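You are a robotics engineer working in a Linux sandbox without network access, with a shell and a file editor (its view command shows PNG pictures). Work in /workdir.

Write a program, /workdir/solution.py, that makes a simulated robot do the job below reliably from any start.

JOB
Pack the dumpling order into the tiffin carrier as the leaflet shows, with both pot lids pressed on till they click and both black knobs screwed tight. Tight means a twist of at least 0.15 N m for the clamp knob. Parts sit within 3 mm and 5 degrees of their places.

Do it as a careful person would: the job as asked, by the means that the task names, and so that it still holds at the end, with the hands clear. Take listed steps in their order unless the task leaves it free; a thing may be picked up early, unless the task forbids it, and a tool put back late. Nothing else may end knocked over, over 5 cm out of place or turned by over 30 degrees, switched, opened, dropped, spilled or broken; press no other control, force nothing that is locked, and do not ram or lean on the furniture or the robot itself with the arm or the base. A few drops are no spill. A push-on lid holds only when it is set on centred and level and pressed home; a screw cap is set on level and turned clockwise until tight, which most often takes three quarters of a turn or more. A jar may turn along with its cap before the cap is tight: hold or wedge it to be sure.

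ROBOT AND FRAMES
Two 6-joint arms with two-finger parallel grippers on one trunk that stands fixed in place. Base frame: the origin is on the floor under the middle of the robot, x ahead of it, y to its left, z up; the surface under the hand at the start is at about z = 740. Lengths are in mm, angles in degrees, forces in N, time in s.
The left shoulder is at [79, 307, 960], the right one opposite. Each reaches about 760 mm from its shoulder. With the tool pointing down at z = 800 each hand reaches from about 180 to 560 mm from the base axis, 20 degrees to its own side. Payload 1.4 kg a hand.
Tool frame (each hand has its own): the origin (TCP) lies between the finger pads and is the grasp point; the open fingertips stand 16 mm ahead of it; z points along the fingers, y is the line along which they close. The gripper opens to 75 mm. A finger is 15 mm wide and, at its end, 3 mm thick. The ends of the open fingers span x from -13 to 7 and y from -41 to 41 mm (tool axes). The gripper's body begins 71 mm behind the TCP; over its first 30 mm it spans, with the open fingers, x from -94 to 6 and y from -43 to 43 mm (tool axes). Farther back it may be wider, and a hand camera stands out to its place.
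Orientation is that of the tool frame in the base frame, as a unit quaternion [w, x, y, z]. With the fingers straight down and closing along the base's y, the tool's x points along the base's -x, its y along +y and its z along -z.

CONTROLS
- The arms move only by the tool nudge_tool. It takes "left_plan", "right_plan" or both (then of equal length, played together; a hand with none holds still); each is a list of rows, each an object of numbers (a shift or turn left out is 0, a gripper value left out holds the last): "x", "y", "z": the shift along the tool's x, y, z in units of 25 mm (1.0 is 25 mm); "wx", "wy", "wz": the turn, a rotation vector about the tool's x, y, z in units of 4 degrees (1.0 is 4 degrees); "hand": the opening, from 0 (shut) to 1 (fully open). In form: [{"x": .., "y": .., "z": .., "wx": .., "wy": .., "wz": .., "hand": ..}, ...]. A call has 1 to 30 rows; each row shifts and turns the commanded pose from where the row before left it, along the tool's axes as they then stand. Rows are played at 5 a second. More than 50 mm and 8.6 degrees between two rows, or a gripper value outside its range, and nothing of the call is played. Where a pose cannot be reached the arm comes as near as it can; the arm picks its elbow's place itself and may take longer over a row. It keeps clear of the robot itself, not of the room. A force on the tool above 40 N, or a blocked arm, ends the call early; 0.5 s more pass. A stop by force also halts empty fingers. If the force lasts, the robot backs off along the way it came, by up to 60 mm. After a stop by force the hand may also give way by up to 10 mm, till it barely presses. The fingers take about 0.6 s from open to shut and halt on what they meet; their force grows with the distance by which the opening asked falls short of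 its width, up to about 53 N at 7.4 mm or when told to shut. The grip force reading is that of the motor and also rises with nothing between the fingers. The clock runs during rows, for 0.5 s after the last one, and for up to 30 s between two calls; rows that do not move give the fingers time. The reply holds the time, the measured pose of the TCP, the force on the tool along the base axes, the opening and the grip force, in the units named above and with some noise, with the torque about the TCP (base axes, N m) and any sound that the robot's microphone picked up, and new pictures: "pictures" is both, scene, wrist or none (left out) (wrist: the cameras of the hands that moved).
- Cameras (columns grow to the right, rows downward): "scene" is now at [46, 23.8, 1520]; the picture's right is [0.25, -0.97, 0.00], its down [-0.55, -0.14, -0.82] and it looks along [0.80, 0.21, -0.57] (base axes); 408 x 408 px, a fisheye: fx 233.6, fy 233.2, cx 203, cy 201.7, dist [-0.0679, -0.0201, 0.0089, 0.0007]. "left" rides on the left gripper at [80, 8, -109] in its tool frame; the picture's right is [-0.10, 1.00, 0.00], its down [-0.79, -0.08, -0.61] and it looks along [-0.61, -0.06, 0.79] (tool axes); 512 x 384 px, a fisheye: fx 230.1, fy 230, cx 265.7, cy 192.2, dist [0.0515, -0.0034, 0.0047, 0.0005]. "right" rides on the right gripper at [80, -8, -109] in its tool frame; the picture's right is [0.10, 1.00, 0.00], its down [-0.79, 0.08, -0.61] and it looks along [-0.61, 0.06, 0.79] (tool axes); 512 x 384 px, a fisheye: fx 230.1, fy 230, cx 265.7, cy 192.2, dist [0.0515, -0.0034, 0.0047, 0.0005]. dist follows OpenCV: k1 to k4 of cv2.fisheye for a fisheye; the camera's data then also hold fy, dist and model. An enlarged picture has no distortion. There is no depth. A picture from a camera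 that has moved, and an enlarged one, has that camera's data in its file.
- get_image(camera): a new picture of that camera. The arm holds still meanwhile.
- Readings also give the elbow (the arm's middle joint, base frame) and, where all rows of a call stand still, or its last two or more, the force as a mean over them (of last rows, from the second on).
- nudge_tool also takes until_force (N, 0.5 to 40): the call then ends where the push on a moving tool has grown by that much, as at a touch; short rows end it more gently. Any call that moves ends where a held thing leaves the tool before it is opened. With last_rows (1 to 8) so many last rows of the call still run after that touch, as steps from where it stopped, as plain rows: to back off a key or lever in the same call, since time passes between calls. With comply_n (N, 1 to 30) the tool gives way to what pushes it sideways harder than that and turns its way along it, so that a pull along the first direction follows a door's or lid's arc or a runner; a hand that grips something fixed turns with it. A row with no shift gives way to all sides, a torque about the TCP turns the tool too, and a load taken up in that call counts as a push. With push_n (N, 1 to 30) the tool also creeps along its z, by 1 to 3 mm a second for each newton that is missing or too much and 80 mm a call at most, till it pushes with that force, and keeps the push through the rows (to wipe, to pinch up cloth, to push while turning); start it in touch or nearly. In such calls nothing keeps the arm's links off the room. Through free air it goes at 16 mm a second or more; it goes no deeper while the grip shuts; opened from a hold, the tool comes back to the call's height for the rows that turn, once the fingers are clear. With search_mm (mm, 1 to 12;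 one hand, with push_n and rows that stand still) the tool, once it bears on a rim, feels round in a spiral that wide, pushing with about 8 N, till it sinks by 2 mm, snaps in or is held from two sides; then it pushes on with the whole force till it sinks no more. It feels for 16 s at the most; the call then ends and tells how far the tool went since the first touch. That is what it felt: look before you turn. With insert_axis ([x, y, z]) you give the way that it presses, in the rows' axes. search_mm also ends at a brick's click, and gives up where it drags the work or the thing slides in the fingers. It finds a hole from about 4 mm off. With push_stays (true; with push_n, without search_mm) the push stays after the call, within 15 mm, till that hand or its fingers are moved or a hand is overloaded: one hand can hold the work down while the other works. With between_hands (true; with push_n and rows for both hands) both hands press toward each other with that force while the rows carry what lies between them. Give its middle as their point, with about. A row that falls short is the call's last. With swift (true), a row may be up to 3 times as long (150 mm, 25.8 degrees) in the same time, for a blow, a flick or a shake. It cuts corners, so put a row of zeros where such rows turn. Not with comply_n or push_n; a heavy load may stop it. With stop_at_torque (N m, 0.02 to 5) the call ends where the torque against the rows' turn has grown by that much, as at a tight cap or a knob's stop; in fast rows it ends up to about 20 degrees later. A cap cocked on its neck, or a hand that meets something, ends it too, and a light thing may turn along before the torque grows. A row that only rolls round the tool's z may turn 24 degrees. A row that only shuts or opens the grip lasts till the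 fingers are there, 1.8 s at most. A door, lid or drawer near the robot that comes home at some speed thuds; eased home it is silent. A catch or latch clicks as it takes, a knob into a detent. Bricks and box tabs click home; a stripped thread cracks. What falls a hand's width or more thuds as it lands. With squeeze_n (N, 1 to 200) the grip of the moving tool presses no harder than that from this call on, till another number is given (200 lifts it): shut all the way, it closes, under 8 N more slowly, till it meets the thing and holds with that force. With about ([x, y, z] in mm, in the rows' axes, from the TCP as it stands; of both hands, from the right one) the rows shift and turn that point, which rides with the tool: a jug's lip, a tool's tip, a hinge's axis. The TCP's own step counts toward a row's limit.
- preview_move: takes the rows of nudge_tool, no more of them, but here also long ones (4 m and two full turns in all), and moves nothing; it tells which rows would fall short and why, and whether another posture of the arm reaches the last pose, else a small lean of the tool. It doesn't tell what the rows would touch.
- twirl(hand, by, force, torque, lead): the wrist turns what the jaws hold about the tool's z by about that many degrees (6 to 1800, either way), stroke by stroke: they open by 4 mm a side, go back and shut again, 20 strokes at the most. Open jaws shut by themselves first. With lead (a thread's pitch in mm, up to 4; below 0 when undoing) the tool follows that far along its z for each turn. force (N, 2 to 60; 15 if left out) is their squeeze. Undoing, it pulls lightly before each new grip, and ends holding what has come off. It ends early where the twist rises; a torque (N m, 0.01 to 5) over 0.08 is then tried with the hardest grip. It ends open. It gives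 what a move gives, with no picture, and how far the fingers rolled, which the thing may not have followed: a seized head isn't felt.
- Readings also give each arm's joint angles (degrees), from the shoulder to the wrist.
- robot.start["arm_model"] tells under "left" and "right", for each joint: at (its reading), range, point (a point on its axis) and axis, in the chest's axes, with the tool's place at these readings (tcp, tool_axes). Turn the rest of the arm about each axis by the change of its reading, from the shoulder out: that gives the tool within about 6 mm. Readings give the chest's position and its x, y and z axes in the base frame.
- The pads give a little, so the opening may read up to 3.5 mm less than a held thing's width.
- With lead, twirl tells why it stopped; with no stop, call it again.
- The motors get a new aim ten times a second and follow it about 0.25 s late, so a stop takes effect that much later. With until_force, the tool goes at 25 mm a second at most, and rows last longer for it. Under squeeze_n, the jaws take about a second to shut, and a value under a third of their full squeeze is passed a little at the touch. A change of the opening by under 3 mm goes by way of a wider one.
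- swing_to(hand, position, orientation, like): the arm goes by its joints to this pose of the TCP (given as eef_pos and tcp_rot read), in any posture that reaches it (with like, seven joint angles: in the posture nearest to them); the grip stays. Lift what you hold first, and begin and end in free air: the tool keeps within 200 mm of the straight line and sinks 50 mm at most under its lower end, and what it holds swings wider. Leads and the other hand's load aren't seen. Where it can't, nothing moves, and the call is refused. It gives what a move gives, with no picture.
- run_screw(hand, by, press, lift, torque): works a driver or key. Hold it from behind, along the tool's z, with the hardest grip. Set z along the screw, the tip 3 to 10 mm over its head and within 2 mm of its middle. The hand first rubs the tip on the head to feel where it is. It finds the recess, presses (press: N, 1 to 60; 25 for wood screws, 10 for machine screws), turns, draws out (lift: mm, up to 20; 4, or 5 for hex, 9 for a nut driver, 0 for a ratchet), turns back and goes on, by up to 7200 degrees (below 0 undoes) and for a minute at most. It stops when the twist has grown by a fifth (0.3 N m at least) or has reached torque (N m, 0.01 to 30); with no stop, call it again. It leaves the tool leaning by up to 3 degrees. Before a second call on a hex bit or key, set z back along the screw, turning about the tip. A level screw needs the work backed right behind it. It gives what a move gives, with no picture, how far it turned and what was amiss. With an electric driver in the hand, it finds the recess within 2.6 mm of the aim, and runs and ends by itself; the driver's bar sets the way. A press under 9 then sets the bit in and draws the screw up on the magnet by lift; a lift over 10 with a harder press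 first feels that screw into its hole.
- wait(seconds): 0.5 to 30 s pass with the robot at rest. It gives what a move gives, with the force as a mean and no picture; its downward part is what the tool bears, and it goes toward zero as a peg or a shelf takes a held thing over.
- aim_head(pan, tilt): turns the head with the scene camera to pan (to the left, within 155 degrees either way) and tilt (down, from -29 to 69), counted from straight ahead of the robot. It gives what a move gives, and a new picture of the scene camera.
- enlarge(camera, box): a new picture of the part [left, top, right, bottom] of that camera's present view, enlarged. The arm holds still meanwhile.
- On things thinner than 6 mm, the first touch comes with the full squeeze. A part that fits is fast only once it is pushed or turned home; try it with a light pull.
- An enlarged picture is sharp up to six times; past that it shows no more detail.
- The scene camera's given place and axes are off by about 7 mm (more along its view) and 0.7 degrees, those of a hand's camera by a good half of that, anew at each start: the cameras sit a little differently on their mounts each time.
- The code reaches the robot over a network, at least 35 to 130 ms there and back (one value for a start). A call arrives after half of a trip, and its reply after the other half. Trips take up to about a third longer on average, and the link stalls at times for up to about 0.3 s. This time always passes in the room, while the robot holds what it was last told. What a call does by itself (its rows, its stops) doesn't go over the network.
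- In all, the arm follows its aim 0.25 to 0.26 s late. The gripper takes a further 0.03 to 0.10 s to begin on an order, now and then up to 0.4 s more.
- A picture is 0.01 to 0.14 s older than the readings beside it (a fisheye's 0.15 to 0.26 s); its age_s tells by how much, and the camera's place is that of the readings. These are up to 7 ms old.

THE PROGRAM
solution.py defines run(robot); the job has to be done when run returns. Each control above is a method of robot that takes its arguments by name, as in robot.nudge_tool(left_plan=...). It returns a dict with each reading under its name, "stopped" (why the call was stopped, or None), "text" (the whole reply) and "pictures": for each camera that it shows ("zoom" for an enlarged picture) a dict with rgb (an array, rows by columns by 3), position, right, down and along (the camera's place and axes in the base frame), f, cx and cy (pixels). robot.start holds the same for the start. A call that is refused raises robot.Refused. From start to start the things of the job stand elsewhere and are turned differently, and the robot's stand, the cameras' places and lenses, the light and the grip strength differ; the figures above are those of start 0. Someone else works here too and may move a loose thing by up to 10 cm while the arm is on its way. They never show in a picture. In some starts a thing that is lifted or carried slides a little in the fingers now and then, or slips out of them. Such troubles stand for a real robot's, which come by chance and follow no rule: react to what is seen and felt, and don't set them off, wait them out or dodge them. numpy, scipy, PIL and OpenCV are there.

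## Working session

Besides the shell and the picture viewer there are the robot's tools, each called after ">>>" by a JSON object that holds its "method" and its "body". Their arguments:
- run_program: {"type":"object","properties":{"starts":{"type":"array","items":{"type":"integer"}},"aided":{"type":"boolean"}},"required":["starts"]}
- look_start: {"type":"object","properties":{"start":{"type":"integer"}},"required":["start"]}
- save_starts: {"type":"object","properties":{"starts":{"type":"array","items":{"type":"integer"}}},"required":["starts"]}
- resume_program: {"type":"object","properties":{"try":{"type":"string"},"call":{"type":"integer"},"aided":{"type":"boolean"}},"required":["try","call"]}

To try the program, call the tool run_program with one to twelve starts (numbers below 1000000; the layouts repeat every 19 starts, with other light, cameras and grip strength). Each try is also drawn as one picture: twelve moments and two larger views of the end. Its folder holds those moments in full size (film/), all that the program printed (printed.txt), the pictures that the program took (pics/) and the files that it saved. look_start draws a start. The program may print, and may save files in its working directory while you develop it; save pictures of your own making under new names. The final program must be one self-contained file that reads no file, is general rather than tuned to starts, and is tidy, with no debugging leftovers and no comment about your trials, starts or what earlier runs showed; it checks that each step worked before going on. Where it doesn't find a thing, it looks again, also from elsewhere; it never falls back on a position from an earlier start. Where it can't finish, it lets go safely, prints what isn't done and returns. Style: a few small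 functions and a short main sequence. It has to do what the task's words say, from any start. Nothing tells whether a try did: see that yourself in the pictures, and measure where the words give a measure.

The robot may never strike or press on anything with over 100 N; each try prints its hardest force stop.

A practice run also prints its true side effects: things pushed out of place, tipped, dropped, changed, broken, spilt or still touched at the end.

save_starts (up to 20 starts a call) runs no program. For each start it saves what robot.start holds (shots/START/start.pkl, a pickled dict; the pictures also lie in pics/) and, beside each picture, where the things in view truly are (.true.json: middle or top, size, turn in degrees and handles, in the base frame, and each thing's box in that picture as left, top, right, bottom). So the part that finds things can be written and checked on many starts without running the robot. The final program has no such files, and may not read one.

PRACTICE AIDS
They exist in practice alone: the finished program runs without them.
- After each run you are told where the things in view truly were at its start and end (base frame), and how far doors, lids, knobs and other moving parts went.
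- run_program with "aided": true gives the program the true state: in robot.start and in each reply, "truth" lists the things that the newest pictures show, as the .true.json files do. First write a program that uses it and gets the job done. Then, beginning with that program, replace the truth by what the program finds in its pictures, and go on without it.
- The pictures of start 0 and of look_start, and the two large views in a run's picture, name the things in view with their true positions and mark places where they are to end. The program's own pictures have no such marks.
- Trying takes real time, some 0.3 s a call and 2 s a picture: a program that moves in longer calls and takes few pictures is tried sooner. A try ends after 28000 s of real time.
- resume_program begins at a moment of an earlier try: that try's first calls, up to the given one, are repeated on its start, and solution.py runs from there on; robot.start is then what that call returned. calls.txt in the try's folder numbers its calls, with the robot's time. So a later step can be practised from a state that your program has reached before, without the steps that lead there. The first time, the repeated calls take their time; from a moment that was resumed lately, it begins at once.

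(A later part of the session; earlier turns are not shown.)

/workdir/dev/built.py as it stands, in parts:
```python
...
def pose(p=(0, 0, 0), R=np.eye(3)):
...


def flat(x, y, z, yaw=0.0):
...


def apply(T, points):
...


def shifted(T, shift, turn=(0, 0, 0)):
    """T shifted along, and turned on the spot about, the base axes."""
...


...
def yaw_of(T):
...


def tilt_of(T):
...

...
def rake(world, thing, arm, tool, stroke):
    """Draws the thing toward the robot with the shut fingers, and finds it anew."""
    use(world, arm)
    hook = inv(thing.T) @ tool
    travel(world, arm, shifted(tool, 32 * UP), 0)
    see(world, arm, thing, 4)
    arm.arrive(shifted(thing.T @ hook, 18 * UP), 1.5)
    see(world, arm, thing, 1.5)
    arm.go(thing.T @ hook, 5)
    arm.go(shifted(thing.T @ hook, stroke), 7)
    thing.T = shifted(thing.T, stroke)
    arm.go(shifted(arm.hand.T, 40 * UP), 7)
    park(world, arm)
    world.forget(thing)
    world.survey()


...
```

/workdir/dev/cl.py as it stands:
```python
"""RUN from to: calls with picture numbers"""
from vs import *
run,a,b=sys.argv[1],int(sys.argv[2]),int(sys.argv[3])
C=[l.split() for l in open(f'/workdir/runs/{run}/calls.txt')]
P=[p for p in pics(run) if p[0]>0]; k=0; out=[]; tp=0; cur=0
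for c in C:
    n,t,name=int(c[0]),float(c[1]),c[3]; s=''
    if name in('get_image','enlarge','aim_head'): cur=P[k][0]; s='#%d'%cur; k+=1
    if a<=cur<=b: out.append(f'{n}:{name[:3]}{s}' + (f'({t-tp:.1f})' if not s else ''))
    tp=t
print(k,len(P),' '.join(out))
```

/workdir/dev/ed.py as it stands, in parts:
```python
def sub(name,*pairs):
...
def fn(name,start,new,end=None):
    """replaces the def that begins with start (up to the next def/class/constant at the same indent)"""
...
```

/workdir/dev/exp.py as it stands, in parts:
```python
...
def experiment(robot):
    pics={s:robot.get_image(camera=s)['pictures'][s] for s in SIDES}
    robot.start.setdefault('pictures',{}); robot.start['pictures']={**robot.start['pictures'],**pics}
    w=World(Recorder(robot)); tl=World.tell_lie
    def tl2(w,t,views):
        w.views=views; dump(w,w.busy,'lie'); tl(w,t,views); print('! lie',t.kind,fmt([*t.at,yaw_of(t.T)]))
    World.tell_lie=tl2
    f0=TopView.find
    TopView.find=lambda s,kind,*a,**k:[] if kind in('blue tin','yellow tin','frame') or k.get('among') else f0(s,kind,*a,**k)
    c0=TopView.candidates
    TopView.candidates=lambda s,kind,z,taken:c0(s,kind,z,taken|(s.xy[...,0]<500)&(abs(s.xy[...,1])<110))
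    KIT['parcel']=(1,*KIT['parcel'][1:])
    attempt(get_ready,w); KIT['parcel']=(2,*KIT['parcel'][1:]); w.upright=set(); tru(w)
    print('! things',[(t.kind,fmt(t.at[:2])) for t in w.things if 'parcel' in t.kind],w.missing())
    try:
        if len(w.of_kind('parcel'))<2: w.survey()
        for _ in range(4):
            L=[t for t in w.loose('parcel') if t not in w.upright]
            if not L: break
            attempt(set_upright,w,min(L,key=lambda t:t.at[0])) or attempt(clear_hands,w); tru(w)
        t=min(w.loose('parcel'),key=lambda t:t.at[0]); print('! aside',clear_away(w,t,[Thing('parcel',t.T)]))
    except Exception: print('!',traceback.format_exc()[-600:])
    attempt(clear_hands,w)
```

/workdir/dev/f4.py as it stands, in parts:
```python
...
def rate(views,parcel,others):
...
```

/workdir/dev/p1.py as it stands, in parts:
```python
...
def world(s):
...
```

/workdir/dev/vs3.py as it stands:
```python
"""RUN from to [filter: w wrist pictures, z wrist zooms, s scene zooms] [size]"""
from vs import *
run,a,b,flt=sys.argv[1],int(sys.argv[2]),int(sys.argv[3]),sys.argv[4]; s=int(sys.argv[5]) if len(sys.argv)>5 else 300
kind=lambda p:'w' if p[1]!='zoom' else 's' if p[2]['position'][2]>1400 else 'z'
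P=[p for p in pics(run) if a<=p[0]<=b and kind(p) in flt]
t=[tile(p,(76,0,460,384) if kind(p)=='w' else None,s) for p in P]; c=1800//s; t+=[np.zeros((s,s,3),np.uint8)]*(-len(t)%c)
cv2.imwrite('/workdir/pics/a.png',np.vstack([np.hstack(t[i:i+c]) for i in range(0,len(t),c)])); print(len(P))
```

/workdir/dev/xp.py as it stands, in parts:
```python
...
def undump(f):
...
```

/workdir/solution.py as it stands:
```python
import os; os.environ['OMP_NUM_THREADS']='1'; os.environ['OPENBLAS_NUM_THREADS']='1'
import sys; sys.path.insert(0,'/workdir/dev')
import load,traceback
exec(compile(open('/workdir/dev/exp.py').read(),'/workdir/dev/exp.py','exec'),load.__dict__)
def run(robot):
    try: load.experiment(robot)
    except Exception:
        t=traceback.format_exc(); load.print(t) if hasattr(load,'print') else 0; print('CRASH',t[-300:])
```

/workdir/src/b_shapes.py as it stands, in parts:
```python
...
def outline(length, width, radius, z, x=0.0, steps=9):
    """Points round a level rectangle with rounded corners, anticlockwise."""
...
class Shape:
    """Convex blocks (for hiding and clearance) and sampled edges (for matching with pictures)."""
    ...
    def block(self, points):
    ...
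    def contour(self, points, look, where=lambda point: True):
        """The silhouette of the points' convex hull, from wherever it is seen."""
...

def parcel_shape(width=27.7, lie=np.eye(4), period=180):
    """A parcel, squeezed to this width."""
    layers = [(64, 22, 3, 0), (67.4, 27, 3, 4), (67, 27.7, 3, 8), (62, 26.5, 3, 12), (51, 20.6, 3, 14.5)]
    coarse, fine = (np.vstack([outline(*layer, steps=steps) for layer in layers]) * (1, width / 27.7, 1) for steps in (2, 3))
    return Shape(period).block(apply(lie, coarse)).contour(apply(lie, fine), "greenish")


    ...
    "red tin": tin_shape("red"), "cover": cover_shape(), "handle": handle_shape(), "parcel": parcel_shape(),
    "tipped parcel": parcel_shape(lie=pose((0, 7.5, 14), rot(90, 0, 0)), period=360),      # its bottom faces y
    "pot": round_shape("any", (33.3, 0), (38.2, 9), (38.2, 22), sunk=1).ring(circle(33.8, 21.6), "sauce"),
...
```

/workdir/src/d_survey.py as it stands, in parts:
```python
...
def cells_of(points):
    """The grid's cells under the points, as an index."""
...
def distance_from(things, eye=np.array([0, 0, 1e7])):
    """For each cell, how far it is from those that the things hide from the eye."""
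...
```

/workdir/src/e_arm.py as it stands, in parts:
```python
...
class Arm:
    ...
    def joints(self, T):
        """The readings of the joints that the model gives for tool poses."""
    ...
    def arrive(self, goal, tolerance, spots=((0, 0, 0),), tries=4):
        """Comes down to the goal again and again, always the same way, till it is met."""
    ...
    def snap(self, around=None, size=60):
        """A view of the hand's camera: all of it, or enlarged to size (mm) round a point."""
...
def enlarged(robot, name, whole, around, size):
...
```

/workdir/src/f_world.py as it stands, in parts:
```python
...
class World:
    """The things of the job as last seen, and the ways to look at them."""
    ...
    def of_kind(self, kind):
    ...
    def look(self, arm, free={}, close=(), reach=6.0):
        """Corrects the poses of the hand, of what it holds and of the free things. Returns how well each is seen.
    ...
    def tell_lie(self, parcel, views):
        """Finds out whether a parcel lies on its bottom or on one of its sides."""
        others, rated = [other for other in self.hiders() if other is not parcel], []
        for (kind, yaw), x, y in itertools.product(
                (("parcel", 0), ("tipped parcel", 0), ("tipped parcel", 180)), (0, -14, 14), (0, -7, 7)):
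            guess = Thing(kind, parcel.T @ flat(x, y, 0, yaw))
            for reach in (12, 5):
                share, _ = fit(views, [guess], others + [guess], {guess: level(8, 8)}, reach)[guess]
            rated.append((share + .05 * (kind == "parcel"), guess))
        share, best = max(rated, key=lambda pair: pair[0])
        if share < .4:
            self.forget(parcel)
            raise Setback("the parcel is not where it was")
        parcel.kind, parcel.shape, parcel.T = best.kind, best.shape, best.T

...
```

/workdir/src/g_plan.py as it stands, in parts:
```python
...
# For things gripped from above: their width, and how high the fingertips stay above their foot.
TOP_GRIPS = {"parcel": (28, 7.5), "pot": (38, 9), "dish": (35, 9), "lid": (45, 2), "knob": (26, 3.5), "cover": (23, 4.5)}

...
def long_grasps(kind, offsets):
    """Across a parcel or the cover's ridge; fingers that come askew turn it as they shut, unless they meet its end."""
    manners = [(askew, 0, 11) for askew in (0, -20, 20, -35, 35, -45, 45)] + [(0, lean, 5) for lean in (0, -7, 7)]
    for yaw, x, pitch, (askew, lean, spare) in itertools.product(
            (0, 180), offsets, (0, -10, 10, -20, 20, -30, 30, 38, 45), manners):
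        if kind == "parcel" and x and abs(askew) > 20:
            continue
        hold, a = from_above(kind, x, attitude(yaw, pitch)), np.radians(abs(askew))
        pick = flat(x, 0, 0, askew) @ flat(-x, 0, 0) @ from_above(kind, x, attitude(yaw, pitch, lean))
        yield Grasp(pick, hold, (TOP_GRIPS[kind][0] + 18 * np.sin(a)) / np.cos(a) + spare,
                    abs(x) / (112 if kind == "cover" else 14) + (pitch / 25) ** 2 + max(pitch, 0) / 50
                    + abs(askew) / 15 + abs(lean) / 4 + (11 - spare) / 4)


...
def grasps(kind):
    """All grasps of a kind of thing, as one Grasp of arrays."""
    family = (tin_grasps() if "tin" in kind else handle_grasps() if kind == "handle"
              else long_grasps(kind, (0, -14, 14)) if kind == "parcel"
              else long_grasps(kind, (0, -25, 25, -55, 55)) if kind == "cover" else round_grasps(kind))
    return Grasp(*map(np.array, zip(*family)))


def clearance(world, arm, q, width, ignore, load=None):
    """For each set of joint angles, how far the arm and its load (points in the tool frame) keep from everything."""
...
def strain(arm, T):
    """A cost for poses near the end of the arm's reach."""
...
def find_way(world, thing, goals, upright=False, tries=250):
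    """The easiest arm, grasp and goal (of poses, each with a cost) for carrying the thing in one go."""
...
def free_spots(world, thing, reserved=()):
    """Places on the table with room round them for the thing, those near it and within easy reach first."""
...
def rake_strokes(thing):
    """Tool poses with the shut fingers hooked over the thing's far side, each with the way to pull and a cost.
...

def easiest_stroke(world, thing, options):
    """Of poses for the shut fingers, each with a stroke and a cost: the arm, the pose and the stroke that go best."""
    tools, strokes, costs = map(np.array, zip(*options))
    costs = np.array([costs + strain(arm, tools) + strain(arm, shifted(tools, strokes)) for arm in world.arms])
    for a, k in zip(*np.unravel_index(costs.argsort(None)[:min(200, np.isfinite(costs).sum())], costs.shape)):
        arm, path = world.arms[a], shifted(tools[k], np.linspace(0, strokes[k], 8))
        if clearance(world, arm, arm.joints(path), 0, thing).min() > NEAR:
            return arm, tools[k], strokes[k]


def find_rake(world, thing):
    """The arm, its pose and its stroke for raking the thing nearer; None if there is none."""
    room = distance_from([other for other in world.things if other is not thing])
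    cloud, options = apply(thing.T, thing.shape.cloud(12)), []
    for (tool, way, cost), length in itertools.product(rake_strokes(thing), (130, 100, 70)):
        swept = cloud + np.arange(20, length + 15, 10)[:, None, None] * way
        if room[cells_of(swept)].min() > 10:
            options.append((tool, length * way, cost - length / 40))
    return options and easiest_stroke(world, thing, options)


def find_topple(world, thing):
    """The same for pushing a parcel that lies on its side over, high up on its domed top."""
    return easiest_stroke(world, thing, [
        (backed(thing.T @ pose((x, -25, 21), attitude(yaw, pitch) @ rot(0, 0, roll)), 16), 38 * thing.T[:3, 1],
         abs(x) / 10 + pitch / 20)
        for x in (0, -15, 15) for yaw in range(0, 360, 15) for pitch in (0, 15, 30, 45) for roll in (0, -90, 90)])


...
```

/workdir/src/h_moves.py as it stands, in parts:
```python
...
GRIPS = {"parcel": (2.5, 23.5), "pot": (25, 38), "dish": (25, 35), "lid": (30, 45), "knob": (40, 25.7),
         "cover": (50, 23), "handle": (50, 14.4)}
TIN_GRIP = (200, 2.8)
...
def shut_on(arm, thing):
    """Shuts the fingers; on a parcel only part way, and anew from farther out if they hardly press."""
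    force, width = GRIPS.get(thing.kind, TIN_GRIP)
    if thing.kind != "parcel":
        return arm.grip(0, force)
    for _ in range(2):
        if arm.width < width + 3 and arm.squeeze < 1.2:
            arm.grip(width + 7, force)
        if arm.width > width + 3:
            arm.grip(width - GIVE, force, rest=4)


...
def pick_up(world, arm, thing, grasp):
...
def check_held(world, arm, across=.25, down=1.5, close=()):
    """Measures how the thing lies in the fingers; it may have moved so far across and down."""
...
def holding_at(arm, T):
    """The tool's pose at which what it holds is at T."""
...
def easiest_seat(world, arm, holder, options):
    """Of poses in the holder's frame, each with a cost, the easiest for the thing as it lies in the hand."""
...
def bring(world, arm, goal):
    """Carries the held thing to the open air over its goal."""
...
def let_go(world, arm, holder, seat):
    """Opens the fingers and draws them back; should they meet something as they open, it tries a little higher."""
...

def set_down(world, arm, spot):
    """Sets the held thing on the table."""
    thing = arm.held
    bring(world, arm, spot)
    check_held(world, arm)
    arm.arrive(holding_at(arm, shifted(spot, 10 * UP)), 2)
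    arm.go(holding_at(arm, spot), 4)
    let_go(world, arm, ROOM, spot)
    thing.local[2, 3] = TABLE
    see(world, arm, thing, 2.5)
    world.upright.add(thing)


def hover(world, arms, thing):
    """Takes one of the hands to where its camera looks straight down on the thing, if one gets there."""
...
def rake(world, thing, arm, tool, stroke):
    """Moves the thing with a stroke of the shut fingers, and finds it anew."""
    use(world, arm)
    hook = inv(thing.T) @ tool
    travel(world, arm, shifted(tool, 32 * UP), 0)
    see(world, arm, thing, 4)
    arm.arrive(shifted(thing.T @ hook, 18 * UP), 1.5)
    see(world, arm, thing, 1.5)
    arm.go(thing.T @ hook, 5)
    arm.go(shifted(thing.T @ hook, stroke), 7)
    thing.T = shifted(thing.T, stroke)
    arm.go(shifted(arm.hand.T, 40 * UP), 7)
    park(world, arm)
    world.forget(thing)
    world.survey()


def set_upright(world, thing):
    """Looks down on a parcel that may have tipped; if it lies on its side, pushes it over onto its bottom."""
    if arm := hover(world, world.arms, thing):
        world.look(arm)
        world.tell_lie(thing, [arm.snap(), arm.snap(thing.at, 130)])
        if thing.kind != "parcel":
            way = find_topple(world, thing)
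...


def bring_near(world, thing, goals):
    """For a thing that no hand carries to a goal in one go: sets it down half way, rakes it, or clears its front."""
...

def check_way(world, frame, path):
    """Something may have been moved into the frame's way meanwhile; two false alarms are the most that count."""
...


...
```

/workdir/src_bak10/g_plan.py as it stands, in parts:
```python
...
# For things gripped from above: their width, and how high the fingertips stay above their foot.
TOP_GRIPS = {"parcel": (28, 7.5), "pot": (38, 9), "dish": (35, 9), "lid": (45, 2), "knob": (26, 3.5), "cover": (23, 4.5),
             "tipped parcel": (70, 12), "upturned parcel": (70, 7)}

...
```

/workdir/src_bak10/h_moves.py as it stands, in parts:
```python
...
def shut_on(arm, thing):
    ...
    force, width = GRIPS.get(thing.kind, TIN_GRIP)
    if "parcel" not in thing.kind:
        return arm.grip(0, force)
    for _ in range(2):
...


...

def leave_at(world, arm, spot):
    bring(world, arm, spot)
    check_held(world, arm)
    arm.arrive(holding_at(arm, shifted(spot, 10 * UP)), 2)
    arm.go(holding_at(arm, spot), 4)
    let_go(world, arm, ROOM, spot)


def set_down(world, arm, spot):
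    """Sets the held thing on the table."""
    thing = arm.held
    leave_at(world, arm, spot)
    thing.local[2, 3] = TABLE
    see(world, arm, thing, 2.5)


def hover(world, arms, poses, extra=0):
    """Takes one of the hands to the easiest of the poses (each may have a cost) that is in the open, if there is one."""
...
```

View /workdir/pics/a.png

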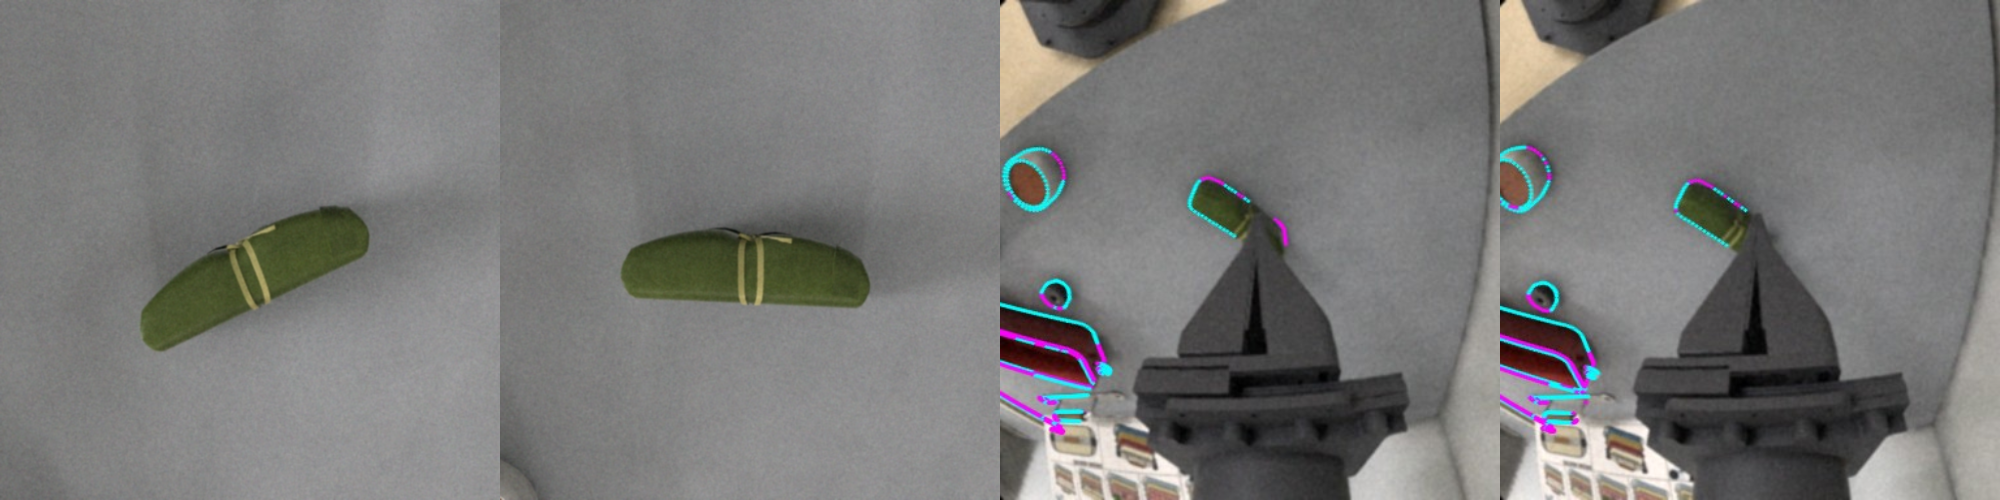

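```bash
cd /workdir/dev; export OMP_NUM_THREADS=1 OPENBLAS_NUM_THREADS=1; python3 - <<'E'
from ed import *
fn('b','def parcel_shape','''def parcel_shape(width=27.7, tipped=False):
    """A parcel, squeezed to this width; or lying on its side, with its bottom toward y."""
    layers = [(64, 22, 3, 0), (67.4, 27, 3, 4), (67, 27.7, 3, 8), (62, 26.5, 3, 12), (51, 20.6, 3, 14.5)]
    layers += [(24, 12, 3, 16.3)] * tipped
    coarse, fine = (np.vstack([outline(*layer, steps=steps) for layer in layers]) * (1, width / 27.7, 1) for steps in (2, 3))
    lie = pose((0, 8.2, 14), rot(90, 0, 0)) if tipped else np.eye(4)
    return Shape(360 if tipped else 180).block(apply(lie, coarse)).contour(apply(lie, fine), "greenish")
''')
sub('b','''parcel_shape(lie=pose((0, 7.5, 14), rot(90, 0, 0)), period=360),      # its bottom faces y''','parcel_shape(tipped=True),')
fn('g','def easiest_stroke','')
fn('g','def find_topple','')
fn('g','def find_rake','''def find_rake(world, thing):
    """The arm, its pose and its stroke for raking the thing nearer; None if there is none."""
    room = distance_from([other for other in world.things if other is not thing])
    cloud, options = apply(thing.T, thing.shape.cloud(12)), []
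    for (tool, way, cost), length in itertools.product(rake_strokes(thing), (130, 100, 70)):
        swept = cloud + np.arange(20, length + 15, 10)[:, None, None] * way
        if room[cells_of(swept)].min() > 10:
            options.append((tool, length * way, cost - length / 40))
    if options:
        tools, strokes, costs = map(np.array, zip(*options))
        costs = np.array([costs + strain(arm, tools) + strain(arm, shifted(tools, strokes)) for arm in world.arms])
        for a, k in zip(*np.unravel_index(costs.argsort(None)[:min(200, np.isfinite(costs).sum())], costs.shape)):
            arm, path = world.arms[a], shifted(tools[k], np.linspace(0, strokes[k], 8))
            if clearance(world, arm, arm.joints(path), 0, thing).min() > NEAR:
                return arm, tools[k], strokes[k]
''')
sub('g','''"cover": (23, 4.5)}''','''"cover": (23, 4.5),
             "tipped parcel": (18, 11)}''',
'''long_grasps(kind, (0, -14, 14)) if kind == "parcel"
''','''long_grasps(kind, (0, -14, 14)) if "parcel" in kind
''','''if kind == "parcel" and x and''','''if "parcel" in kind and x and''')
sub('h','''"handle": (50, 14.4)}''','''"handle": (50, 14.4), "tipped parcel": (2.5, 12.8)}''','''    if thing.kind != "parcel":
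        return arm.grip''','''    if "parcel" not in thing.kind:
        return arm.grip''','''"""Moves the thing with a stroke of the shut fingers, and finds it anew."""''','''"""Draws the thing toward the robot with the shut fingers, and finds it anew."""''')
fn('h','def set_down','''def leave_at(world, arm, spot):
    bring(world, arm, spot)
    check_held(world, arm)
    arm.arrive(holding_at(arm, shifted(spot, 10 * UP)), 2)
    arm.go(holding_at(arm, spot), 4)
    let_go(world, arm, ROOM, spot)


def set_down(world, arm, spot):
    """Sets the held thing on the table."""
    thing = arm.held
    leave_at(world, arm, spot)
    thing.local[2, 3] = TABLE
    see(world, arm, thing, 2.5)
    if thing.kind == "parcel":
        world.upright.add(thing)
''')
fn('h','def set_upright','')
sub('h','''def check_way(''','''def topple(world, parcel):
    """Takes a parcel that lies on its side, and lets it go leaning so far that it falls onto its bottom."""
    goals = [(T @ pose((0, -6, 5), rot(-lean, 0, 0)), k / 8 + abs(lean - 42) / 10)
             for k, spot in enumerate(itertools.islice(free_spots(world, parcel), 24))
             for T in (spot, spot @ flat(0, 0, 0, 180)) for lean in (42, 32)]
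    way = find_way(world, parcel, goals)
    if not way:
        return bring_near(world, parcel, goals)
    pick_up(world, way.arm, parcel, way.grasp)
    leave_at(world, way.arm, easiest_seat(world, way.arm, ROOM, goals))
    parcel.T = flat(*apply(parcel.T, (0, 16, 0))[:2], TABLE, yaw_of(parcel.T))


def set_upright(world, parcel):
    """Looks at a parcel that may have tipped, from above if a hand gets there, and topples it if it has."""
    if arm := hover(world, world.arms, parcel):
        world.look(arm)
    world.tell_lie(parcel, [arm.snap(), arm.snap(parcel.at, 130)] if arm
                   else [enlarged(world.robot, "scene", world.whole, parcel.at, 200)])
    if parcel.kind == "parcel":
        world.upright.add(parcel)
    else:
        topple(world, parcel)


def check_way(''')
sub('exp.py',"    f0=TopView","    la=leave_at\n    def la2(w,a,s): print('! width',a.width,a.squeeze,fmt(s[:3,3]),'tilt %.0f'%(180-tilt_of(holding_at(a,s)))); la(w,a,s)\n    globals()['leave_at']=la2\n    f0=TopView")
E
cat > f6.py <<'E'
from f4 import *
for f in sorted(glob.glob('/workdir/runs/046*/*lie.look'))[:2]:
    v,T,H,hand=undump(f); t=[x for x in T if x.kind=='tipped parcel'][0]; o=[h for h in H if h is not t]; r=rate(v[:2],t,o); print(f[14:],['%.2f'%x[0] for x in r.values()])
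for run in ('043_start120','043_start133','043_start135','043_start138'):
    w=pickle.load(open('/workdir/runs/%s/ready.pkl'%run,'rb'))
    for t in w.things: t.shape=SHAPES[t.kind]
    for a in w.arms: a.parts[0].shape,a.parts[1].shape=FOREARM_SHAPE,WRIST_SHAPE
    out=[]
    for p in w.of_kind('parcel'):
        T0=p.T
        for yaw in (0,180):
            p.kind,p.shape,p.T='tipped parcel',SHAPES['tipped parcel'],T0@flat(0,0,0,yaw); t0=time.time()
            goals = [(T @ pose((0, -6, 5), rot(-lean, 0, 0)), k / 8 + abs(lean - 42) / 10) for k, spot in enumerate(itertools.islice(free_spots(w, p), 24)) for T in (spot, spot @ flat(0, 0, 0, 180)) for lean in (42, 32)]
            way=find_way(w,p,goals); out.append('%.1f/%.0fs'%(way.cost,time.time()-t0) if way else 'none')
        p.kind,p.shape,p.T='parcel',SHAPES['parcel'],T0
    print(run,*out)
for lean in (42,32): print(apply(pose((0,-6,5),rot(-lean,0,0)),SHAPES['tipped parcel'].corners)[:,2].min())
E
python3 f6.py
```

```text
046_start133/0046_lie.look ['0.38', '0.42', '0.74']
046_start133/0070_lie.look ['0.41', '0.42', '0.67']
043_start120 1.3/0s 1.5/0s 1.5/0s 1.4/0s 0.6/0s 0.3/0s 1.2/0s 1.3/0s 0.5/0s 0.5/0s 0.6/0s 0.3/0s
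043_start133 none none 0.3/0s 0.3/0s 0.9/0s 0.3/0s 1.2/0s 1.3/0s 0.3/0s 0.3/0s 0.4/0s 0.3/0s
043_start135 0.3/0s 0.3/0s 0.3/0s 0.6/0s 0.6/0s 0.3/0s 0.3/0s 0.3/0s 2.4/1s 0.3/0s 1.6/0s 0.3/0s
043_start138 0.3/0s 0.3/0s 0.3/0s 0.4/0s 0.4/0s 0.6/0s 0.3/0s 0.3/0s 2.8/1s 3.3/1s 0.3/0s 0.7/0s
1.7425635042895466
3.1983631382987543
```

>>> {"method": "resume_program", "body": {"try": "039_start133", "call": 390, "aided": true}}

```text
start 133: the program ran to its end; ended at 808 s after 91 calls; force stops 0; side effects: none; picture: runs/047_start133/film.png
truly, at the start (base frame, mm): carrier frame middle [628.0, -37.0, 815.0], turned -92.0 degrees; parcel tin middle [786.0, 289.0, 758.0], turned 171.0 degrees; steamed leaf parcel middle [465.0, 326.0, 748.0], turned 20.0 degrees; steamed leaf parcel middle [472.0, 259.0, 748.0], turned -16.0 degrees; steamed leaf parcel middle [460.0, 114.0, 748.0], turned 62.0 degrees; parcel tin middle [580.0, -269.0, 758.0], turned -89.0 degrees; steamed leaf parcel middle [446.0, 406.0, 748.0], turned 81.0 degrees; steamed leaf parcel middle [726.0, 144.0, 748.0], turned 178.0 degrees; steamed leaf parcel middle [452.0, -69.0, 748.0], turned -87.0 degrees; sauce tin middle [573.0, 254.0, 758.0], turned -90.0 degrees; sauce pot middle [465.0, 23.0, 751.0], turned 1.0 degrees; sauce pot middle [469.0, -182.0, 751.0], turned 17.0 degrees; chilli dish middle [435.0, -447.0, 750.0], turned 111.0 degrees; tin cover middle [783.0, -331.0, 747.0], turned -166.0 degrees; carrying handle middle [714.0, -57.0, 762.0], turned -87.0 degrees; sauce pot lid middle [472.0, -307.0, 745.0], turned -81.0 degrees
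truly, at the end (base frame, mm): carrier frame middle [416.0, -6.0, 815.0], turned -91.0 degrees; parcel tin middle [416.0, -7.0, 765.0], turned 89.0 degrees; steamed leaf parcel middle [417.0, 45.0, 795.0], turned -1.0 degrees; parcel tin middle [416.0, -5.0, 801.0], turned 89.0 degrees; steamed leaf parcel middle [501.0, 362.0, 748.0], turned 0.0 degrees; steamed leaf parcel middle [726.0, 144.0, 748.0], turned 178.0 degrees; sauce tin middle [562.0, 27.0, 758.0], turned -120.0 degrees; sauce pot middle [417.0, 198.0, 751.0], turned -58.0 degrees; sauce pot middle [469.0, -182.0, 751.0], turned 17.0 degrees; chilli dish middle [435.0, -447.0, 750.0], turned 111.0 degrees; tin cover middle [783.0, -331.0, 747.0], turned -166.0 degrees; carrying handle middle [714.0, -57.0, 762.0], turned -87.0 degrees; sauce pot lid middle [472.0, -307.0, 745.0], turned -81.0 degrees; sauce pot lid middle [405.0, -265.0, 745.0], turned 10.0 degrees; clamp knob middle [513.0, 126.0, 747.0], turned 76.0 degrees
! truth [([497.0, 318.0, 754.0], 31.0, 95), ([726.0, 144.0, 748.0], 178.0, 0)]
! things [('parcel', '[724.2 152.4]')] {'blue tin': 1, 'yellow tin': 1, 'parcel': 1, 'frame': 1}
! lie tipped parcel [495.4 326.7 740.0 -148.3]
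! width 15.4 2.5 [500.0 330.0 745.0] tilt 42
! truth [([502.0, 304.0, 748.0], 0.0, 0), ([726.0, 144.0, 748.0], 178.0, 0)]
! lie parcel [499.4 309.8 740.0 -179.8]
! truth [([502.0, 304.0, 748.0], 0.0, 0), ([726.0, 144.0, 748.0], 178.0, 0)]
! lie parcel [724.2 152.6 740.0 -1.8]
! truth [([502.0, 304.0, 748.0], 0.0, 0), ([726.0, 144.0, 748.0], 178.0, 0)]
! width 25.1 1.9 [500.0 372.0 740.0] tilt 0
! aside True
```

```bash
cd /workdir/dev; export OMP_NUM_THREADS=1 OPENBLAS_NUM_THREADS=1; python3 - <<'E'
from ed import *
sub('h','(2.5, 12.8)','(2.5, 14.5)')
sub('f','share + .05 * (kind','share + .12 * (kind')
E
cat mock.py | head -70; cat build.py; (timeout 500 python3 mock.py 0.02 3 > /tmp/m1.txt 2>&1 & timeout 500 python3 mock.py 0.02 17 > /tmp/m2.txt 2>&1 & timeout 500 python3 mock.py 0 0 > /tmp/m3.txt 2>&1 & wait); tail -n 12 /tmp/m?.txt | cut -c1-250
```

```text
"""whole sequence on an ideal robot, with the looks stubbed; random setbacks with a seed"""
from load import *
import load as L,random,traceback
W=pickle.load(open('/workdir/dev/worlds.pkl','rb'))
SLACK*=0
class Mock:
    class Refused(Exception): pass
    def __init__(s,k):
        s.start=pickle.load(open(f'/workdir/shots/{k}/start.pkl','rb')); s.n=0; s.rows=0; s.width={a:75 for a in SIDES}; s.tw=0
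        def rd(a): w,x,y,z=s.start[a+'_tcp_rot']; return pose(s.start[a+'_eef_pos'],Rotation.from_quat([x,y,z,w]).as_matrix())
        s.T={a:rd(a) for a in SIDES}
    def aim_head(s,**k): return s.start
    def reply(s,**k):
        s.n+=1; r=dict(stopped=None,heard=random.choice(['snap',None]),**k)
        for a in SIDES:
            x,y,z,w=Rotation.from_matrix(s.T[a][:3,:3]).as_quat(); r.update({a+'_tcp_rot':[w,x,y,z],a+'_eef_pos':s.T[a][:3,3],a+'_gripper_width':s.width[a],a+'_gripper_force':4,a+'_torque':[0,0,.4*(s.width[a]==25.7 and s.kt(a)>5.8)]})
        return r
    def kt(s,a): return max([v for k,v in s.w.turns.items() if (k.at[1]>0)==(a=='left')]+[0])
    def nudge_tool(s,**k):
        json.dumps(k)
        for a in SIDES:
            for ro in k.get(a+'_plan',[]):
                d=np.array([25*ro.get(c,0) for c in 'xyz']); t=np.array([4.*ro.get('w'+c,0) for c in 'xyz']); s.rows+=1
                assert norm(d)<=50 and norm(t)<=8.6 and 0<=ro.get('hand',0)<=1 and len(k[a+'_plan'])<=30
                s.T[a]=s.T[a]@pose(d,rot(t))
                if 'hand' in ro:
                    s.width[a]=ro['hand']*75
                    if (ro['hand']==0 or k.get('squeeze_n')==2.5) and 'squeeze_n' in k:
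                        p=s.w.arms[a=='right'].hand.at[None]; t=min(s.w.things,key=lambda t:t.distance(p)[0]-10*(t.kind=='knob'))
                        s.width[a]=5.8 if t.kind=='frame' else GRIPS.get(t.kind,TIN_GRIP)[1]
        r=s.reply()
        if 'stop_at_torque' in k and s.kt('left' if 'left_plan' in k else 'right')>5.3: r['stopped']='torque'
        return r
    def swing_to(s,**k): json.dumps(k); return s.reply()
def sim(arg):
    k,p=arg; random.seed(k); R=Mock(k); w=R.w=World(R); w.things=[Thing(kd,T) for kd,T in W[k][0]]; w.bounds=tuple(W[k][1:3]); w.ground=ndimage.maximum_filter(W[k][3],25); w.leeway=CELL*ndimage.distance_transform_edt(W[k][3]==TABLE)-6
    out=[]; L.print=lambda *a:out.append(' '.join(map(str,a))[9:]); gone=[]
    def look(w,a,free={},close=(),reach=6.):
        R.n+=1+len(close)+bool(close); v=(.1,100) if random.random()<p else (.8,100); return collections.defaultdict(lambda:v)
    f0=World.__dict__.get('f0',World.forget); World.f0=f0
    def forget(w,t): gone.append(t); f0(w,t)
    def survey(w): R.n+=10; w.things+=[Thing(t.kind,flat(*t.at[:2],TABLE,yaw_of(t.T))) for t in gone]; gone[:]=[]
    World.look,World.survey,World.forget=look,survey,forget; t0=time.time()
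    try:
        play({arm: sweep(arm.q, PARKED, 5) for arm in w.arms}); work(w); clear_hands(w)
    except Exception: out.append(traceback.format_exc()[-700:])
    print('s%d'%k,'calls',R.n,'rows',R.rows,'open',len(open_steps(w)),'%.0fs'%(time.time()-t0),out,flush=True)
if __name__=='__main__':
    multiprocessing.Pool(2).map(sim,[(int(s),float(sys.argv[1])) for s in sys.argv[2:] or range(19)],1)
import glob
s='\n\n'.join(open(f).read().strip('\n')+'\n' for f in sorted(glob.glob('/workdir/src/*.py')))
open('/workdir/dev/built.py','w').write(s); print(len(s.split('\n')),'lines; longest',max(map(len,s.split('\n'))))
==> /tmp/m1.txt <==
s3 calls 216 rows 764 open 22 2s ["Error after 0 steps: 'Mock' object has no attribute 'get_image'", "Error after 0 steps: 'Mock' object has no attribute 'get_image'", "Error after 0 steps: 'Mock' object has no attribute 'get_image'", "Error after 0 

==> /tmp/m2.txt <==
s17 calls 216 rows 680 open 22 1s ["Error after 0 steps: 'Mock' object has no attribute 'get_image'", "Error after 0 steps: 'Mock' object has no attribute 'get_image'", "Error after 0 steps: 'Mock' object has no attribute 'get_image'", "Error after 0

==> /tmp/m3.txt <==
s0 calls 216 rows 732 open 22 1s ["Error after 0 steps: 'Mock' object has no attribute 'get_image'", "Error after 0 steps: 'Mock' object has no attribute 'get_image'", "Error after 0 steps: 'Mock' object has no attribute 'get_image'", "Error after 0 
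```

```bash
cd /workdir/dev; export OMP_NUM_THREADS=1 OPENBLAS_NUM_THREADS=1; nproc; python3 - <<'E'
from ed import *
sub('mock.py',"    World.look,World.survey,","    w.upright=set(w.of_kind('parcel')); World.tell_lie=lambda *a:0; Arm.snap=lambda *a:0; L.enlarged=lambda *a:0; L.check_way=lambda *a:0\n    World.look,World.survey,",'Pool(2)','Pool(int(os.environ.get("NP",2)))')
E
sed -i '2a import os' mock.py; NP=$(nproc) timeout 560 python3 mock.py 0.004 2>&1 | cut -c1-260
```

```text
1
s0 calls 825 rows 4959 open 0 59s ['fter 18 steps: the knob is not where it was', 'fter 19 steps: the knob is not where it was', 'fter 19 steps: the knob is not where it was']
s1 calls 743 rows 4648 open 0 37s []
s2 calls 713 rows 4473 open 0 31s []
s3 calls 733 rows 4585 open 0 32s []
s4 calls 752 rows 4646 open 0 28s ['fter 21 steps: the knob is not where it was']
s5 calls 853 rows 5103 open 0 55s ['fter 0 steps: the parcel has shifted in the fingers', 'fter 4 steps: the yellow tin has shifted in the fingers', 'fter 13 steps: the lid is not where it was']
s6 calls 823 rows 4974 open 0 59s ['fter 18 steps: the knob is not where it was']
s7 calls 787 rows 4848 open 0 29s ['fter 16 steps: the knob has shifted in the fingers', 'fter 19 steps: the knob is not where it was']
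s8 calls 760 rows 4649 open 0 33s ["fter 0 steps: the blue tin hasn't gone down the rods"]
s9 calls 762 rows 4697 open 0 39s ['fter 20 steps: the knob is not where it was']
s10 calls 752 rows 4695 open 0 31s []
s11 calls 763 rows 4682 open 0 33s []
s12 calls 736 rows 4536 open 0 42s []
s13 calls 785 rows 4781 open 0 38s ['fter 0 steps: the knob has shifted in the fingers', 'fter 5 steps: the parcel is not where it was', 'fter 10 steps: the pot is not where it was']
```

```bash
cd /workdir/dev; export OMP_NUM_THREADS=1 OPENBLAS_NUM_THREADS=1; python3 build.py; cp built.py ../solution.py; cp built.py pure_v2.py; python3 - <<'E'
import ast,builtins,re
s=open('/workdir/solution.py').read(); t=ast.parse(s); ns={}; exec(compile(s,'s','exec'),ns)
loads={n.id for n in ast.walk(t) if isinstance(n,ast.Name) and isinstance(n.ctx,ast.Load)}
stores={n.id for n in ast.walk(t) if isinstance(n,ast.Name) and isinstance(n.ctx,ast.Store)}|{a.arg for n in ast.walk(t) if isinstance(n,ast.arguments) for a in n.args+n.kwonlyargs+[x for x in (n.vararg,n.kwarg) if x]}|{n.name for n in ast.walk(t) if isinstance(n,(ast.FunctionDef,ast.ClassDef,ast.ExceptHandler))}
print('undefined',loads-stores-set(ns)-set(dir(builtins)))
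print('unused',[n.name for n in ast.walk(t) if isinstance(n,ast.FunctionDef) and len(re.findall(r'\b%s\b'%n.name,s))<2],[k for k in ns if k.isupper() and len(re.findall(r'\b%s\b'%k,s))<2])
print(re.findall(r'.*(?:truth|open\(|pickle|\n\n\n\n).*',s))
E
head -30 ../solution.py; (NP=1 timeout 400 python3 mock.py 0 14 15 16 17 18 > /tmp/m4.txt 2>&1 &)
```

```text
2052 lines; longest 131
undefined set()
unused [] []
[]
"""Packs the dumpling order into the tiffin carrier, in the leaflet's order."""
import collections
import contextlib
import copy
import functools
import itertools

import cv2
import numpy as np
from numpy.linalg import inv, norm
from scipy import ndimage
from scipy.linalg import block_diag
from scipy.spatial import ConvexHull
from scipy.spatial.transform import Rotation

# ---------------------------------------------------------------- geometry (mm, degrees)

TABLE = 740.0
UP = np.array([0.0, 0.0, 1.0])
DOWN = np.diag([-1.0, 1.0, -1.0])       # tool axes with the fingers straight down


def rot(*vector):
    """The turn by a rotation vector: three numbers, or an array of any number of vectors."""
    v = np.array(vector if len(vector) == 3 else vector[0], float)
    return Rotation.from_rotvec(v.reshape(-1, 3), degrees=True).as_matrix().reshape(v.shape + (3,))


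def rotvec(R):
    return Rotation.from_matrix(R[:3, :3]).as_rotvec(degrees=True)
```

>>> {"method": "run_program", "body": {"starts": [140,141,142,144]}}

```text
start 140: the program ran to its end; ended at 1810 s after 1068 calls; force stops 0; side effects: none; picture: runs/048_start140/film.png
truly, at the start (base frame, mm): carrier frame middle [574.0, 64.0, 815.0], turned -92.0 degrees; parcel tin middle [636.0, 317.0, 758.0], turned -91.0 degrees; steamed leaf parcel middle [439.0, 509.0, 748.0], turned 24.0 degrees; steamed leaf parcel middle [369.0, 487.0, 748.0], turned 84.0 degrees; steamed leaf parcel middle [405.0, 384.0, 748.0], turned 10.0 degrees; parcel tin middle [526.0, -165.0, 758.0], turned -89.0 degrees; steamed leaf parcel middle [411.0, 302.0, 748.0], turned 5.0 degrees; steamed leaf parcel middle [369.0, 50.0, 748.0], turned 98.0 degrees; steamed leaf parcel middle [455.0, 125.0, 748.0], turned 151.0 degrees; sauce tin middle [515.0, 325.0, 758.0], turned -90.0 degrees; sauce pot middle [379.0, -176.0, 751.0], turned -47.0 degrees; sauce pot middle [399.0, -32.0, 751.0], turned 27.0 degrees; chilli dish middle [485.0, -15.0, 750.0], turned -149.0 degrees; tin cover middle [638.0, -170.0, 747.0], turned -88.0 degrees; carrying handle middle [667.0, 79.0, 762.0], turned -90.0 degrees; sauce pot lid middle [387.0, -106.0, 745.0], turned 91.0 degrees
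truly, at the end (base frame, mm): carrier frame middle [379.0, 2.0, 815.0], turned -93.0 degrees; parcel tin middle [379.0, 2.0, 765.0], turned 87.0 degrees; parcel tin middle [379.0, 1.0, 801.0], turned -93.0 degrees; sauce tin middle [380.0, 2.0, 837.0], turned 87.0 degrees; tin cover middle [380.0, 1.0, 862.0], turned 87.0 degrees; carrying handle middle [380.0, 1.0, 891.0], turned -93.0 degrees; clamp knob middle [384.0, 97.0, 881.0], turned 149.0 degrees; clamp knob middle [374.0, -94.0, 881.0], turned -36.0 degrees
Setback after 14 steps: the fingers missed the cover

start 141: the program ran to its end; ended at 1061 s after 656 calls; force stops 0; side effects: none; picture: runs/048_start141/film.png
truly, at the start (base frame, mm): carrier frame middle [567.0, 146.0, 815.0], turned -122.0 degrees; parcel tin middle [633.0, 428.0, 758.0], turned -85.0 degrees; steamed leaf parcel middle [419.0, 553.0, 748.0], turned 32.0 degrees; steamed leaf parcel middle [392.0, 459.0, 748.0], turned -92.0 degrees; steamed leaf parcel middle [388.0, 371.0, 748.0], turned 141.0 degrees; parcel tin middle [514.0, -123.0, 758.0], turned -90.0 degrees; steamed leaf parcel middle [416.0, 303.0, 748.0], turned 3.0 degrees; steamed leaf parcel middle [392.0, 244.0, 748.0], turned -12.0 degrees; steamed leaf parcel middle [409.0, 156.0, 748.0], turned -18.0 degrees; sauce tin middle [509.0, 380.0, 758.0], turned -91.0 degrees; sauce pot middle [390.0, -180.0, 751.0], turned 123.0 degrees; sauce pot middle [424.0, 39.0, 751.0], turned 81.0 degrees; chilli dish middle [349.0, -111.0, 750.0], turned 84.0 degrees; tin cover middle [650.0, -161.0, 747.0], turned -98.0 degrees; carrying handle middle [693.0, 137.0, 762.0], turned 92.0 degrees; sauce pot lid middle [381.0, -40.0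, 745.0], turned -64.0 degrees
truly, at the end (base frame, mm): carrier frame middle [395.0, 35.0, 815.0], turned -87.0 degrees; parcel tin middle [395.0, 36.0, 765.0], turned 93.0 degrees; steamed leaf parcel middle [419.0, 553.0, 748.0], turned 32.0 degrees; steamed leaf parcel middle [388.0, 371.0, 748.0], turned 141.0 degrees; parcel tin middle [392.0, 28.0, 801.0], turned -94.0 degrees; steamed leaf parcel middle [393.0, 86.0, 759.0], turned 3.0 degrees; steamed leaf parcel middle [482.0, 523.0, 748.0], turned 46.0 degrees; sauce tin middle [509.0, 380.0, 758.0], turned -91.0 degrees; sauce pot middle [390.0, -180.0, 751.0], turned 123.0 degrees; sauce pot middle [427.0, -244.0, 751.0], turned -52.0 degrees; chilli dish middle [349.0, -111.0, 750.0], turned 84.0 degrees; tin cover middle [650.0, -161.0, 747.0], turned -98.0 degrees; carrying handle middle [693.0, 137.0, 762.0], turned 92.0 degrees; sauce pot lid middle [380.0, -304.0, 745.0], turned -109.0 degrees; sauce pot lid middle [519.0, -294.0, 745.0], turned 128.0 degrees; clamp knob middle [342.0, 308.0, 747.0], turned -168.0 degrees
Setback after 0 steps: something lies in the frame's way
Setback after 0 steps: something lies in the frame's way
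Setback after 4 steps: stopped in row 17 (right hand): the held thing left the tool; the commanded pose is now the measured one
Setback after 4 steps: the yellow tin is not where it was
Setback after 4 steps: not found: yellow tin
Setback after 4 steps: the yellow tin is not where it was
Setback after 4 steps: the yellow tin is not where it was
Setback after 4 steps: the yellow tin is not where it was
Setback after 4 steps: the yellow tin is not where it was
Setback after 4 steps: the yellow tin is not where it was
Setback after 4 steps: the yellow tin is not where it was
Setback after 4 steps: the yellow tin is not where it was
Setback after 4 steps: the yellow tin is not where it was
Setback after 4 steps: the yellow tin is not where it was
Setback after 4 steps: the yellow tin is not where it was
Setback after 4 steps: the yellow tin is not where it was
Not done: placing the yellow tin (frame)
Not done: placing the parcel (yellow tin)
Not done: placing the parcel (yellow tin)
Not done: placing the parcel (yellow tin)
Not done: placing the red tin (frame)
Not done: placing the dish (red tin)
Not done: placing the pot (red tin)
Not done: placing the pot (red tin)
Not done: placing the lid (red tin)
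Not done: placing the lid (red tin)
Not done: placing the cover (frame)
Not done: placing the handle (frame)
Not done: placing the knob (frame)
Not done: placing the knob (frame)
Not done: screwing down the knob (frame)
Not done: screwing down the knob (frame)
Not done: screwing down the knob (frame)
Not done: screwing down the knob (frame)

start 142: the program ran to its end; ended at 1843 s after 1079 calls; force stops 0; side effects: none; picture: runs/048_start142/film.png
truly, at the start (base frame, mm): carrier frame middle [615.0, 127.0, 815.0], turned -89.0 degrees; parcel tin middle [697.0, 426.0, 758.0], turned -91.0 degrees; steamed leaf parcel middle [445.0, 535.0, 748.0], turned 66.0 degrees; steamed leaf parcel middle [467.0, 450.0, 748.0], turned -138.0 degrees; steamed leaf parcel middle [585.0, 273.0, 748.0], turned -9.0 degrees; parcel tin middle [551.0, -214.0, 758.0], turned 104.0 degrees; steamed leaf parcel middle [460.0, 353.0, 748.0], turned 22.0 degrees; steamed leaf parcel middle [473.0, 265.0, 748.0], turned -11.0 degrees; steamed leaf parcel middle [443.0, 161.0, 748.0], turned -30.0 degrees; sauce tin middle [578.0, 425.0, 758.0], turned -90.0 degrees; sauce pot middle [528.0, -52.0, 751.0], turned 41.0 degrees; sauce pot middle [440.0, -18.0, 751.0], turned 19.0 degrees; chilli dish middle [442.0, -84.0, 750.0], turned -177.0 degrees; tin cover middle [688.0, -120.0, 747.0], turned -88.0 degrees; carrying handle middle [698.0, 180.0, 762.0], turned -86.0 degrees; sauce pot lid middle [420.0, 78.0, 745.0], turned -4.0 degrees
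truly, at the end (base frame, mm): carrier frame middle [416.0, -3.0, 815.0], turned -95.0 degrees; parcel tin middle [416.0, -4.0, 765.0], turned 85.0 degrees; parcel tin middle [416.0, -4.0, 801.0], turned 85.0 degrees; sauce tin middle [416.0, -3.0, 837.0], turned -95.0 degrees; tin cover middle [415.0, -3.0, 862.0], turned -95.0 degrees; carrying handle middle [416.0, -3.0, 891.0], turned -95.0 degrees; clamp knob middle [408.0, -99.0, 881.0], turned 115.0 degrees; clamp knob middle [424.0, 92.0, 881.0], turned -51.0 degrees
Setback after 14 steps: the fingers missed the cover

start 144: the program ran to its end; ended at 2190 s after 1235 calls; force stops 0; side effects: none; picture: runs/048_start144/film.png
truly, at the start (base frame, mm): carrier frame middle [603.0, 130.0, 815.0], turned -90.0 degrees; parcel tin middle [693.0, 406.0, 758.0], turned -90.0 degrees; steamed leaf parcel middle [476.0, 467.0, 748.0], turned 4.0 degrees; steamed leaf parcel middle [582.0, 548.0, 748.0], turned 165.0 degrees; steamed leaf parcel middle [457.0, 359.0, 748.0], turned -164.0 degrees; parcel tin middle [560.0, -161.0, 758.0], turned -98.0 degrees; steamed leaf parcel middle [434.0, 295.0, 748.0], turned -9.0 degrees; steamed leaf parcel middle [476.0, 212.0, 748.0], turned 3.0 degrees; steamed leaf parcel middle [467.0, 143.0, 748.0], turned -175.0 degrees; sauce tin middle [581.0, 367.0, 758.0], turned -91.0 degrees; sauce pot middle [481.0, 90.0, 751.0], turned -4.0 degrees; sauce pot middle [452.0, -52.0, 751.0], turned 76.0 degrees; chilli dish middle [440.0, 29.0, 750.0], turned -99.0 degrees; tin cover middle [692.0, -109.0, 747.0], turned -93.0 degrees; carrying handle middle [728.0, 136.0, 762.0], turned -91.0 degrees; sauce pot lid middle [437.0, -284.0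, 745.0], turned -48.0 degrees
truly, at the end (base frame, mm): carrier frame middle [415.0, 0.0, 815.0], turned -95.0 degrees; parcel tin middle [416.0, 0.0, 765.0], turned -95.0 degrees; parcel tin middle [415.0, -1.0, 801.0], turned -95.0 degrees; sauce tin middle [415.0, 0.0, 837.0], turned -95.0 degrees; tin cover middle [415.0, 0.0, 862.0], turned -95.0 degrees; carrying handle middle [416.0, 0.0, 891.0], turned -95.0 degrees; clamp knob middle [423.0, 95.0, 881.0], turned 52.0 degrees; clamp knob middle [408.0, -96.0, 881.0], turned -76.0 degrees
Setback after 0 steps: something lies in the frame's way
Setback after 0 steps: something lies in the frame's way
```

```bash
cd /workdir/dev; cat /tmp/m4.txt | cut -c1-200; export OMP_NUM_THREADS=1 OPENBLAS_NUM_THREADS=1; python3 cl.py 048_start141 380 470 | cut -c1-1800; python3 vs3.py 048_start141 385 520 w 300
```

```text
s14 calls 714 rows 4428 open 0 34s []
s15 calls 747 rows 4649 open 0 64s []
s16 calls 811 rows 4995 open 0 50s ['fter 0 steps: no free path for the left hand']
s17 calls 673 rows 4237 open 0 33s []
s18 calls 796 rows 4782 open 0 40s []
324 324 339:get#381 340:nud(2.1) 341:nud(1.8) 342:nud(1.8) 343:get#385 344:nud(1.9) 345:get#387 346:nud(1.9) 347:nud(1.8) 348:get#390 349:nud(1.7) 350:nud(1.0) 351:nud(1.8) 352:nud(3.2) 353:get#396 354:enl#397 355:enl#398 356:nud(6.0) 357:swi(0.8) 358:nud(6.4) 359:get#402 360:nud(2.0) 361:nud(1.8) 362:nud(1.7) 363:nud(1.8) 364:get#407 365:nud(1.9) 366:nud(1.8) 367:nud(1.8) 368:nud(1.7) 369:nud(1.2) 370:nud(1.8) 371:get#415 372:nud(4.8) 373:swi(0.8) 374:nud(1.0) 375:nud(1.2) 376:nud(5.6) 377:swi(0.7) 378:enl#422 379:enl#423 380:enl#424 381:enl#425 382:enl#426 383:enl#427 384:enl#428 385:enl#429 386:enl#430 387:enl#431 388:swi(6.5) 389:nud(5.0) 390:get#435 391:get#436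 392:nud(6.8) 393:get#438 394:get#439 395:nud(9.3) 396:swi(0.8) 397:nud(5.4) 398:get#443 399:enl#444 400:swi(2.7) 401:nud(1.2) 402:nud(5.3) 403:swi(0.8) 404:enl#449 405:enl#450 406:enl#452 407:enl#453 408:enl#454 409:enl#455 410:enl#456 411:enl#457 412:enl#458 413:enl#459 414:swi(6.6) 415:nud(5.0) 416:get#462 417:get#463 418:nud(7.0) 419:get#465 420:get#466 421:nud(6.5) 422:get#468 423:get#469 424:nud(7.2) 425:swi(0.8) 426:nud(5.6)
29
```

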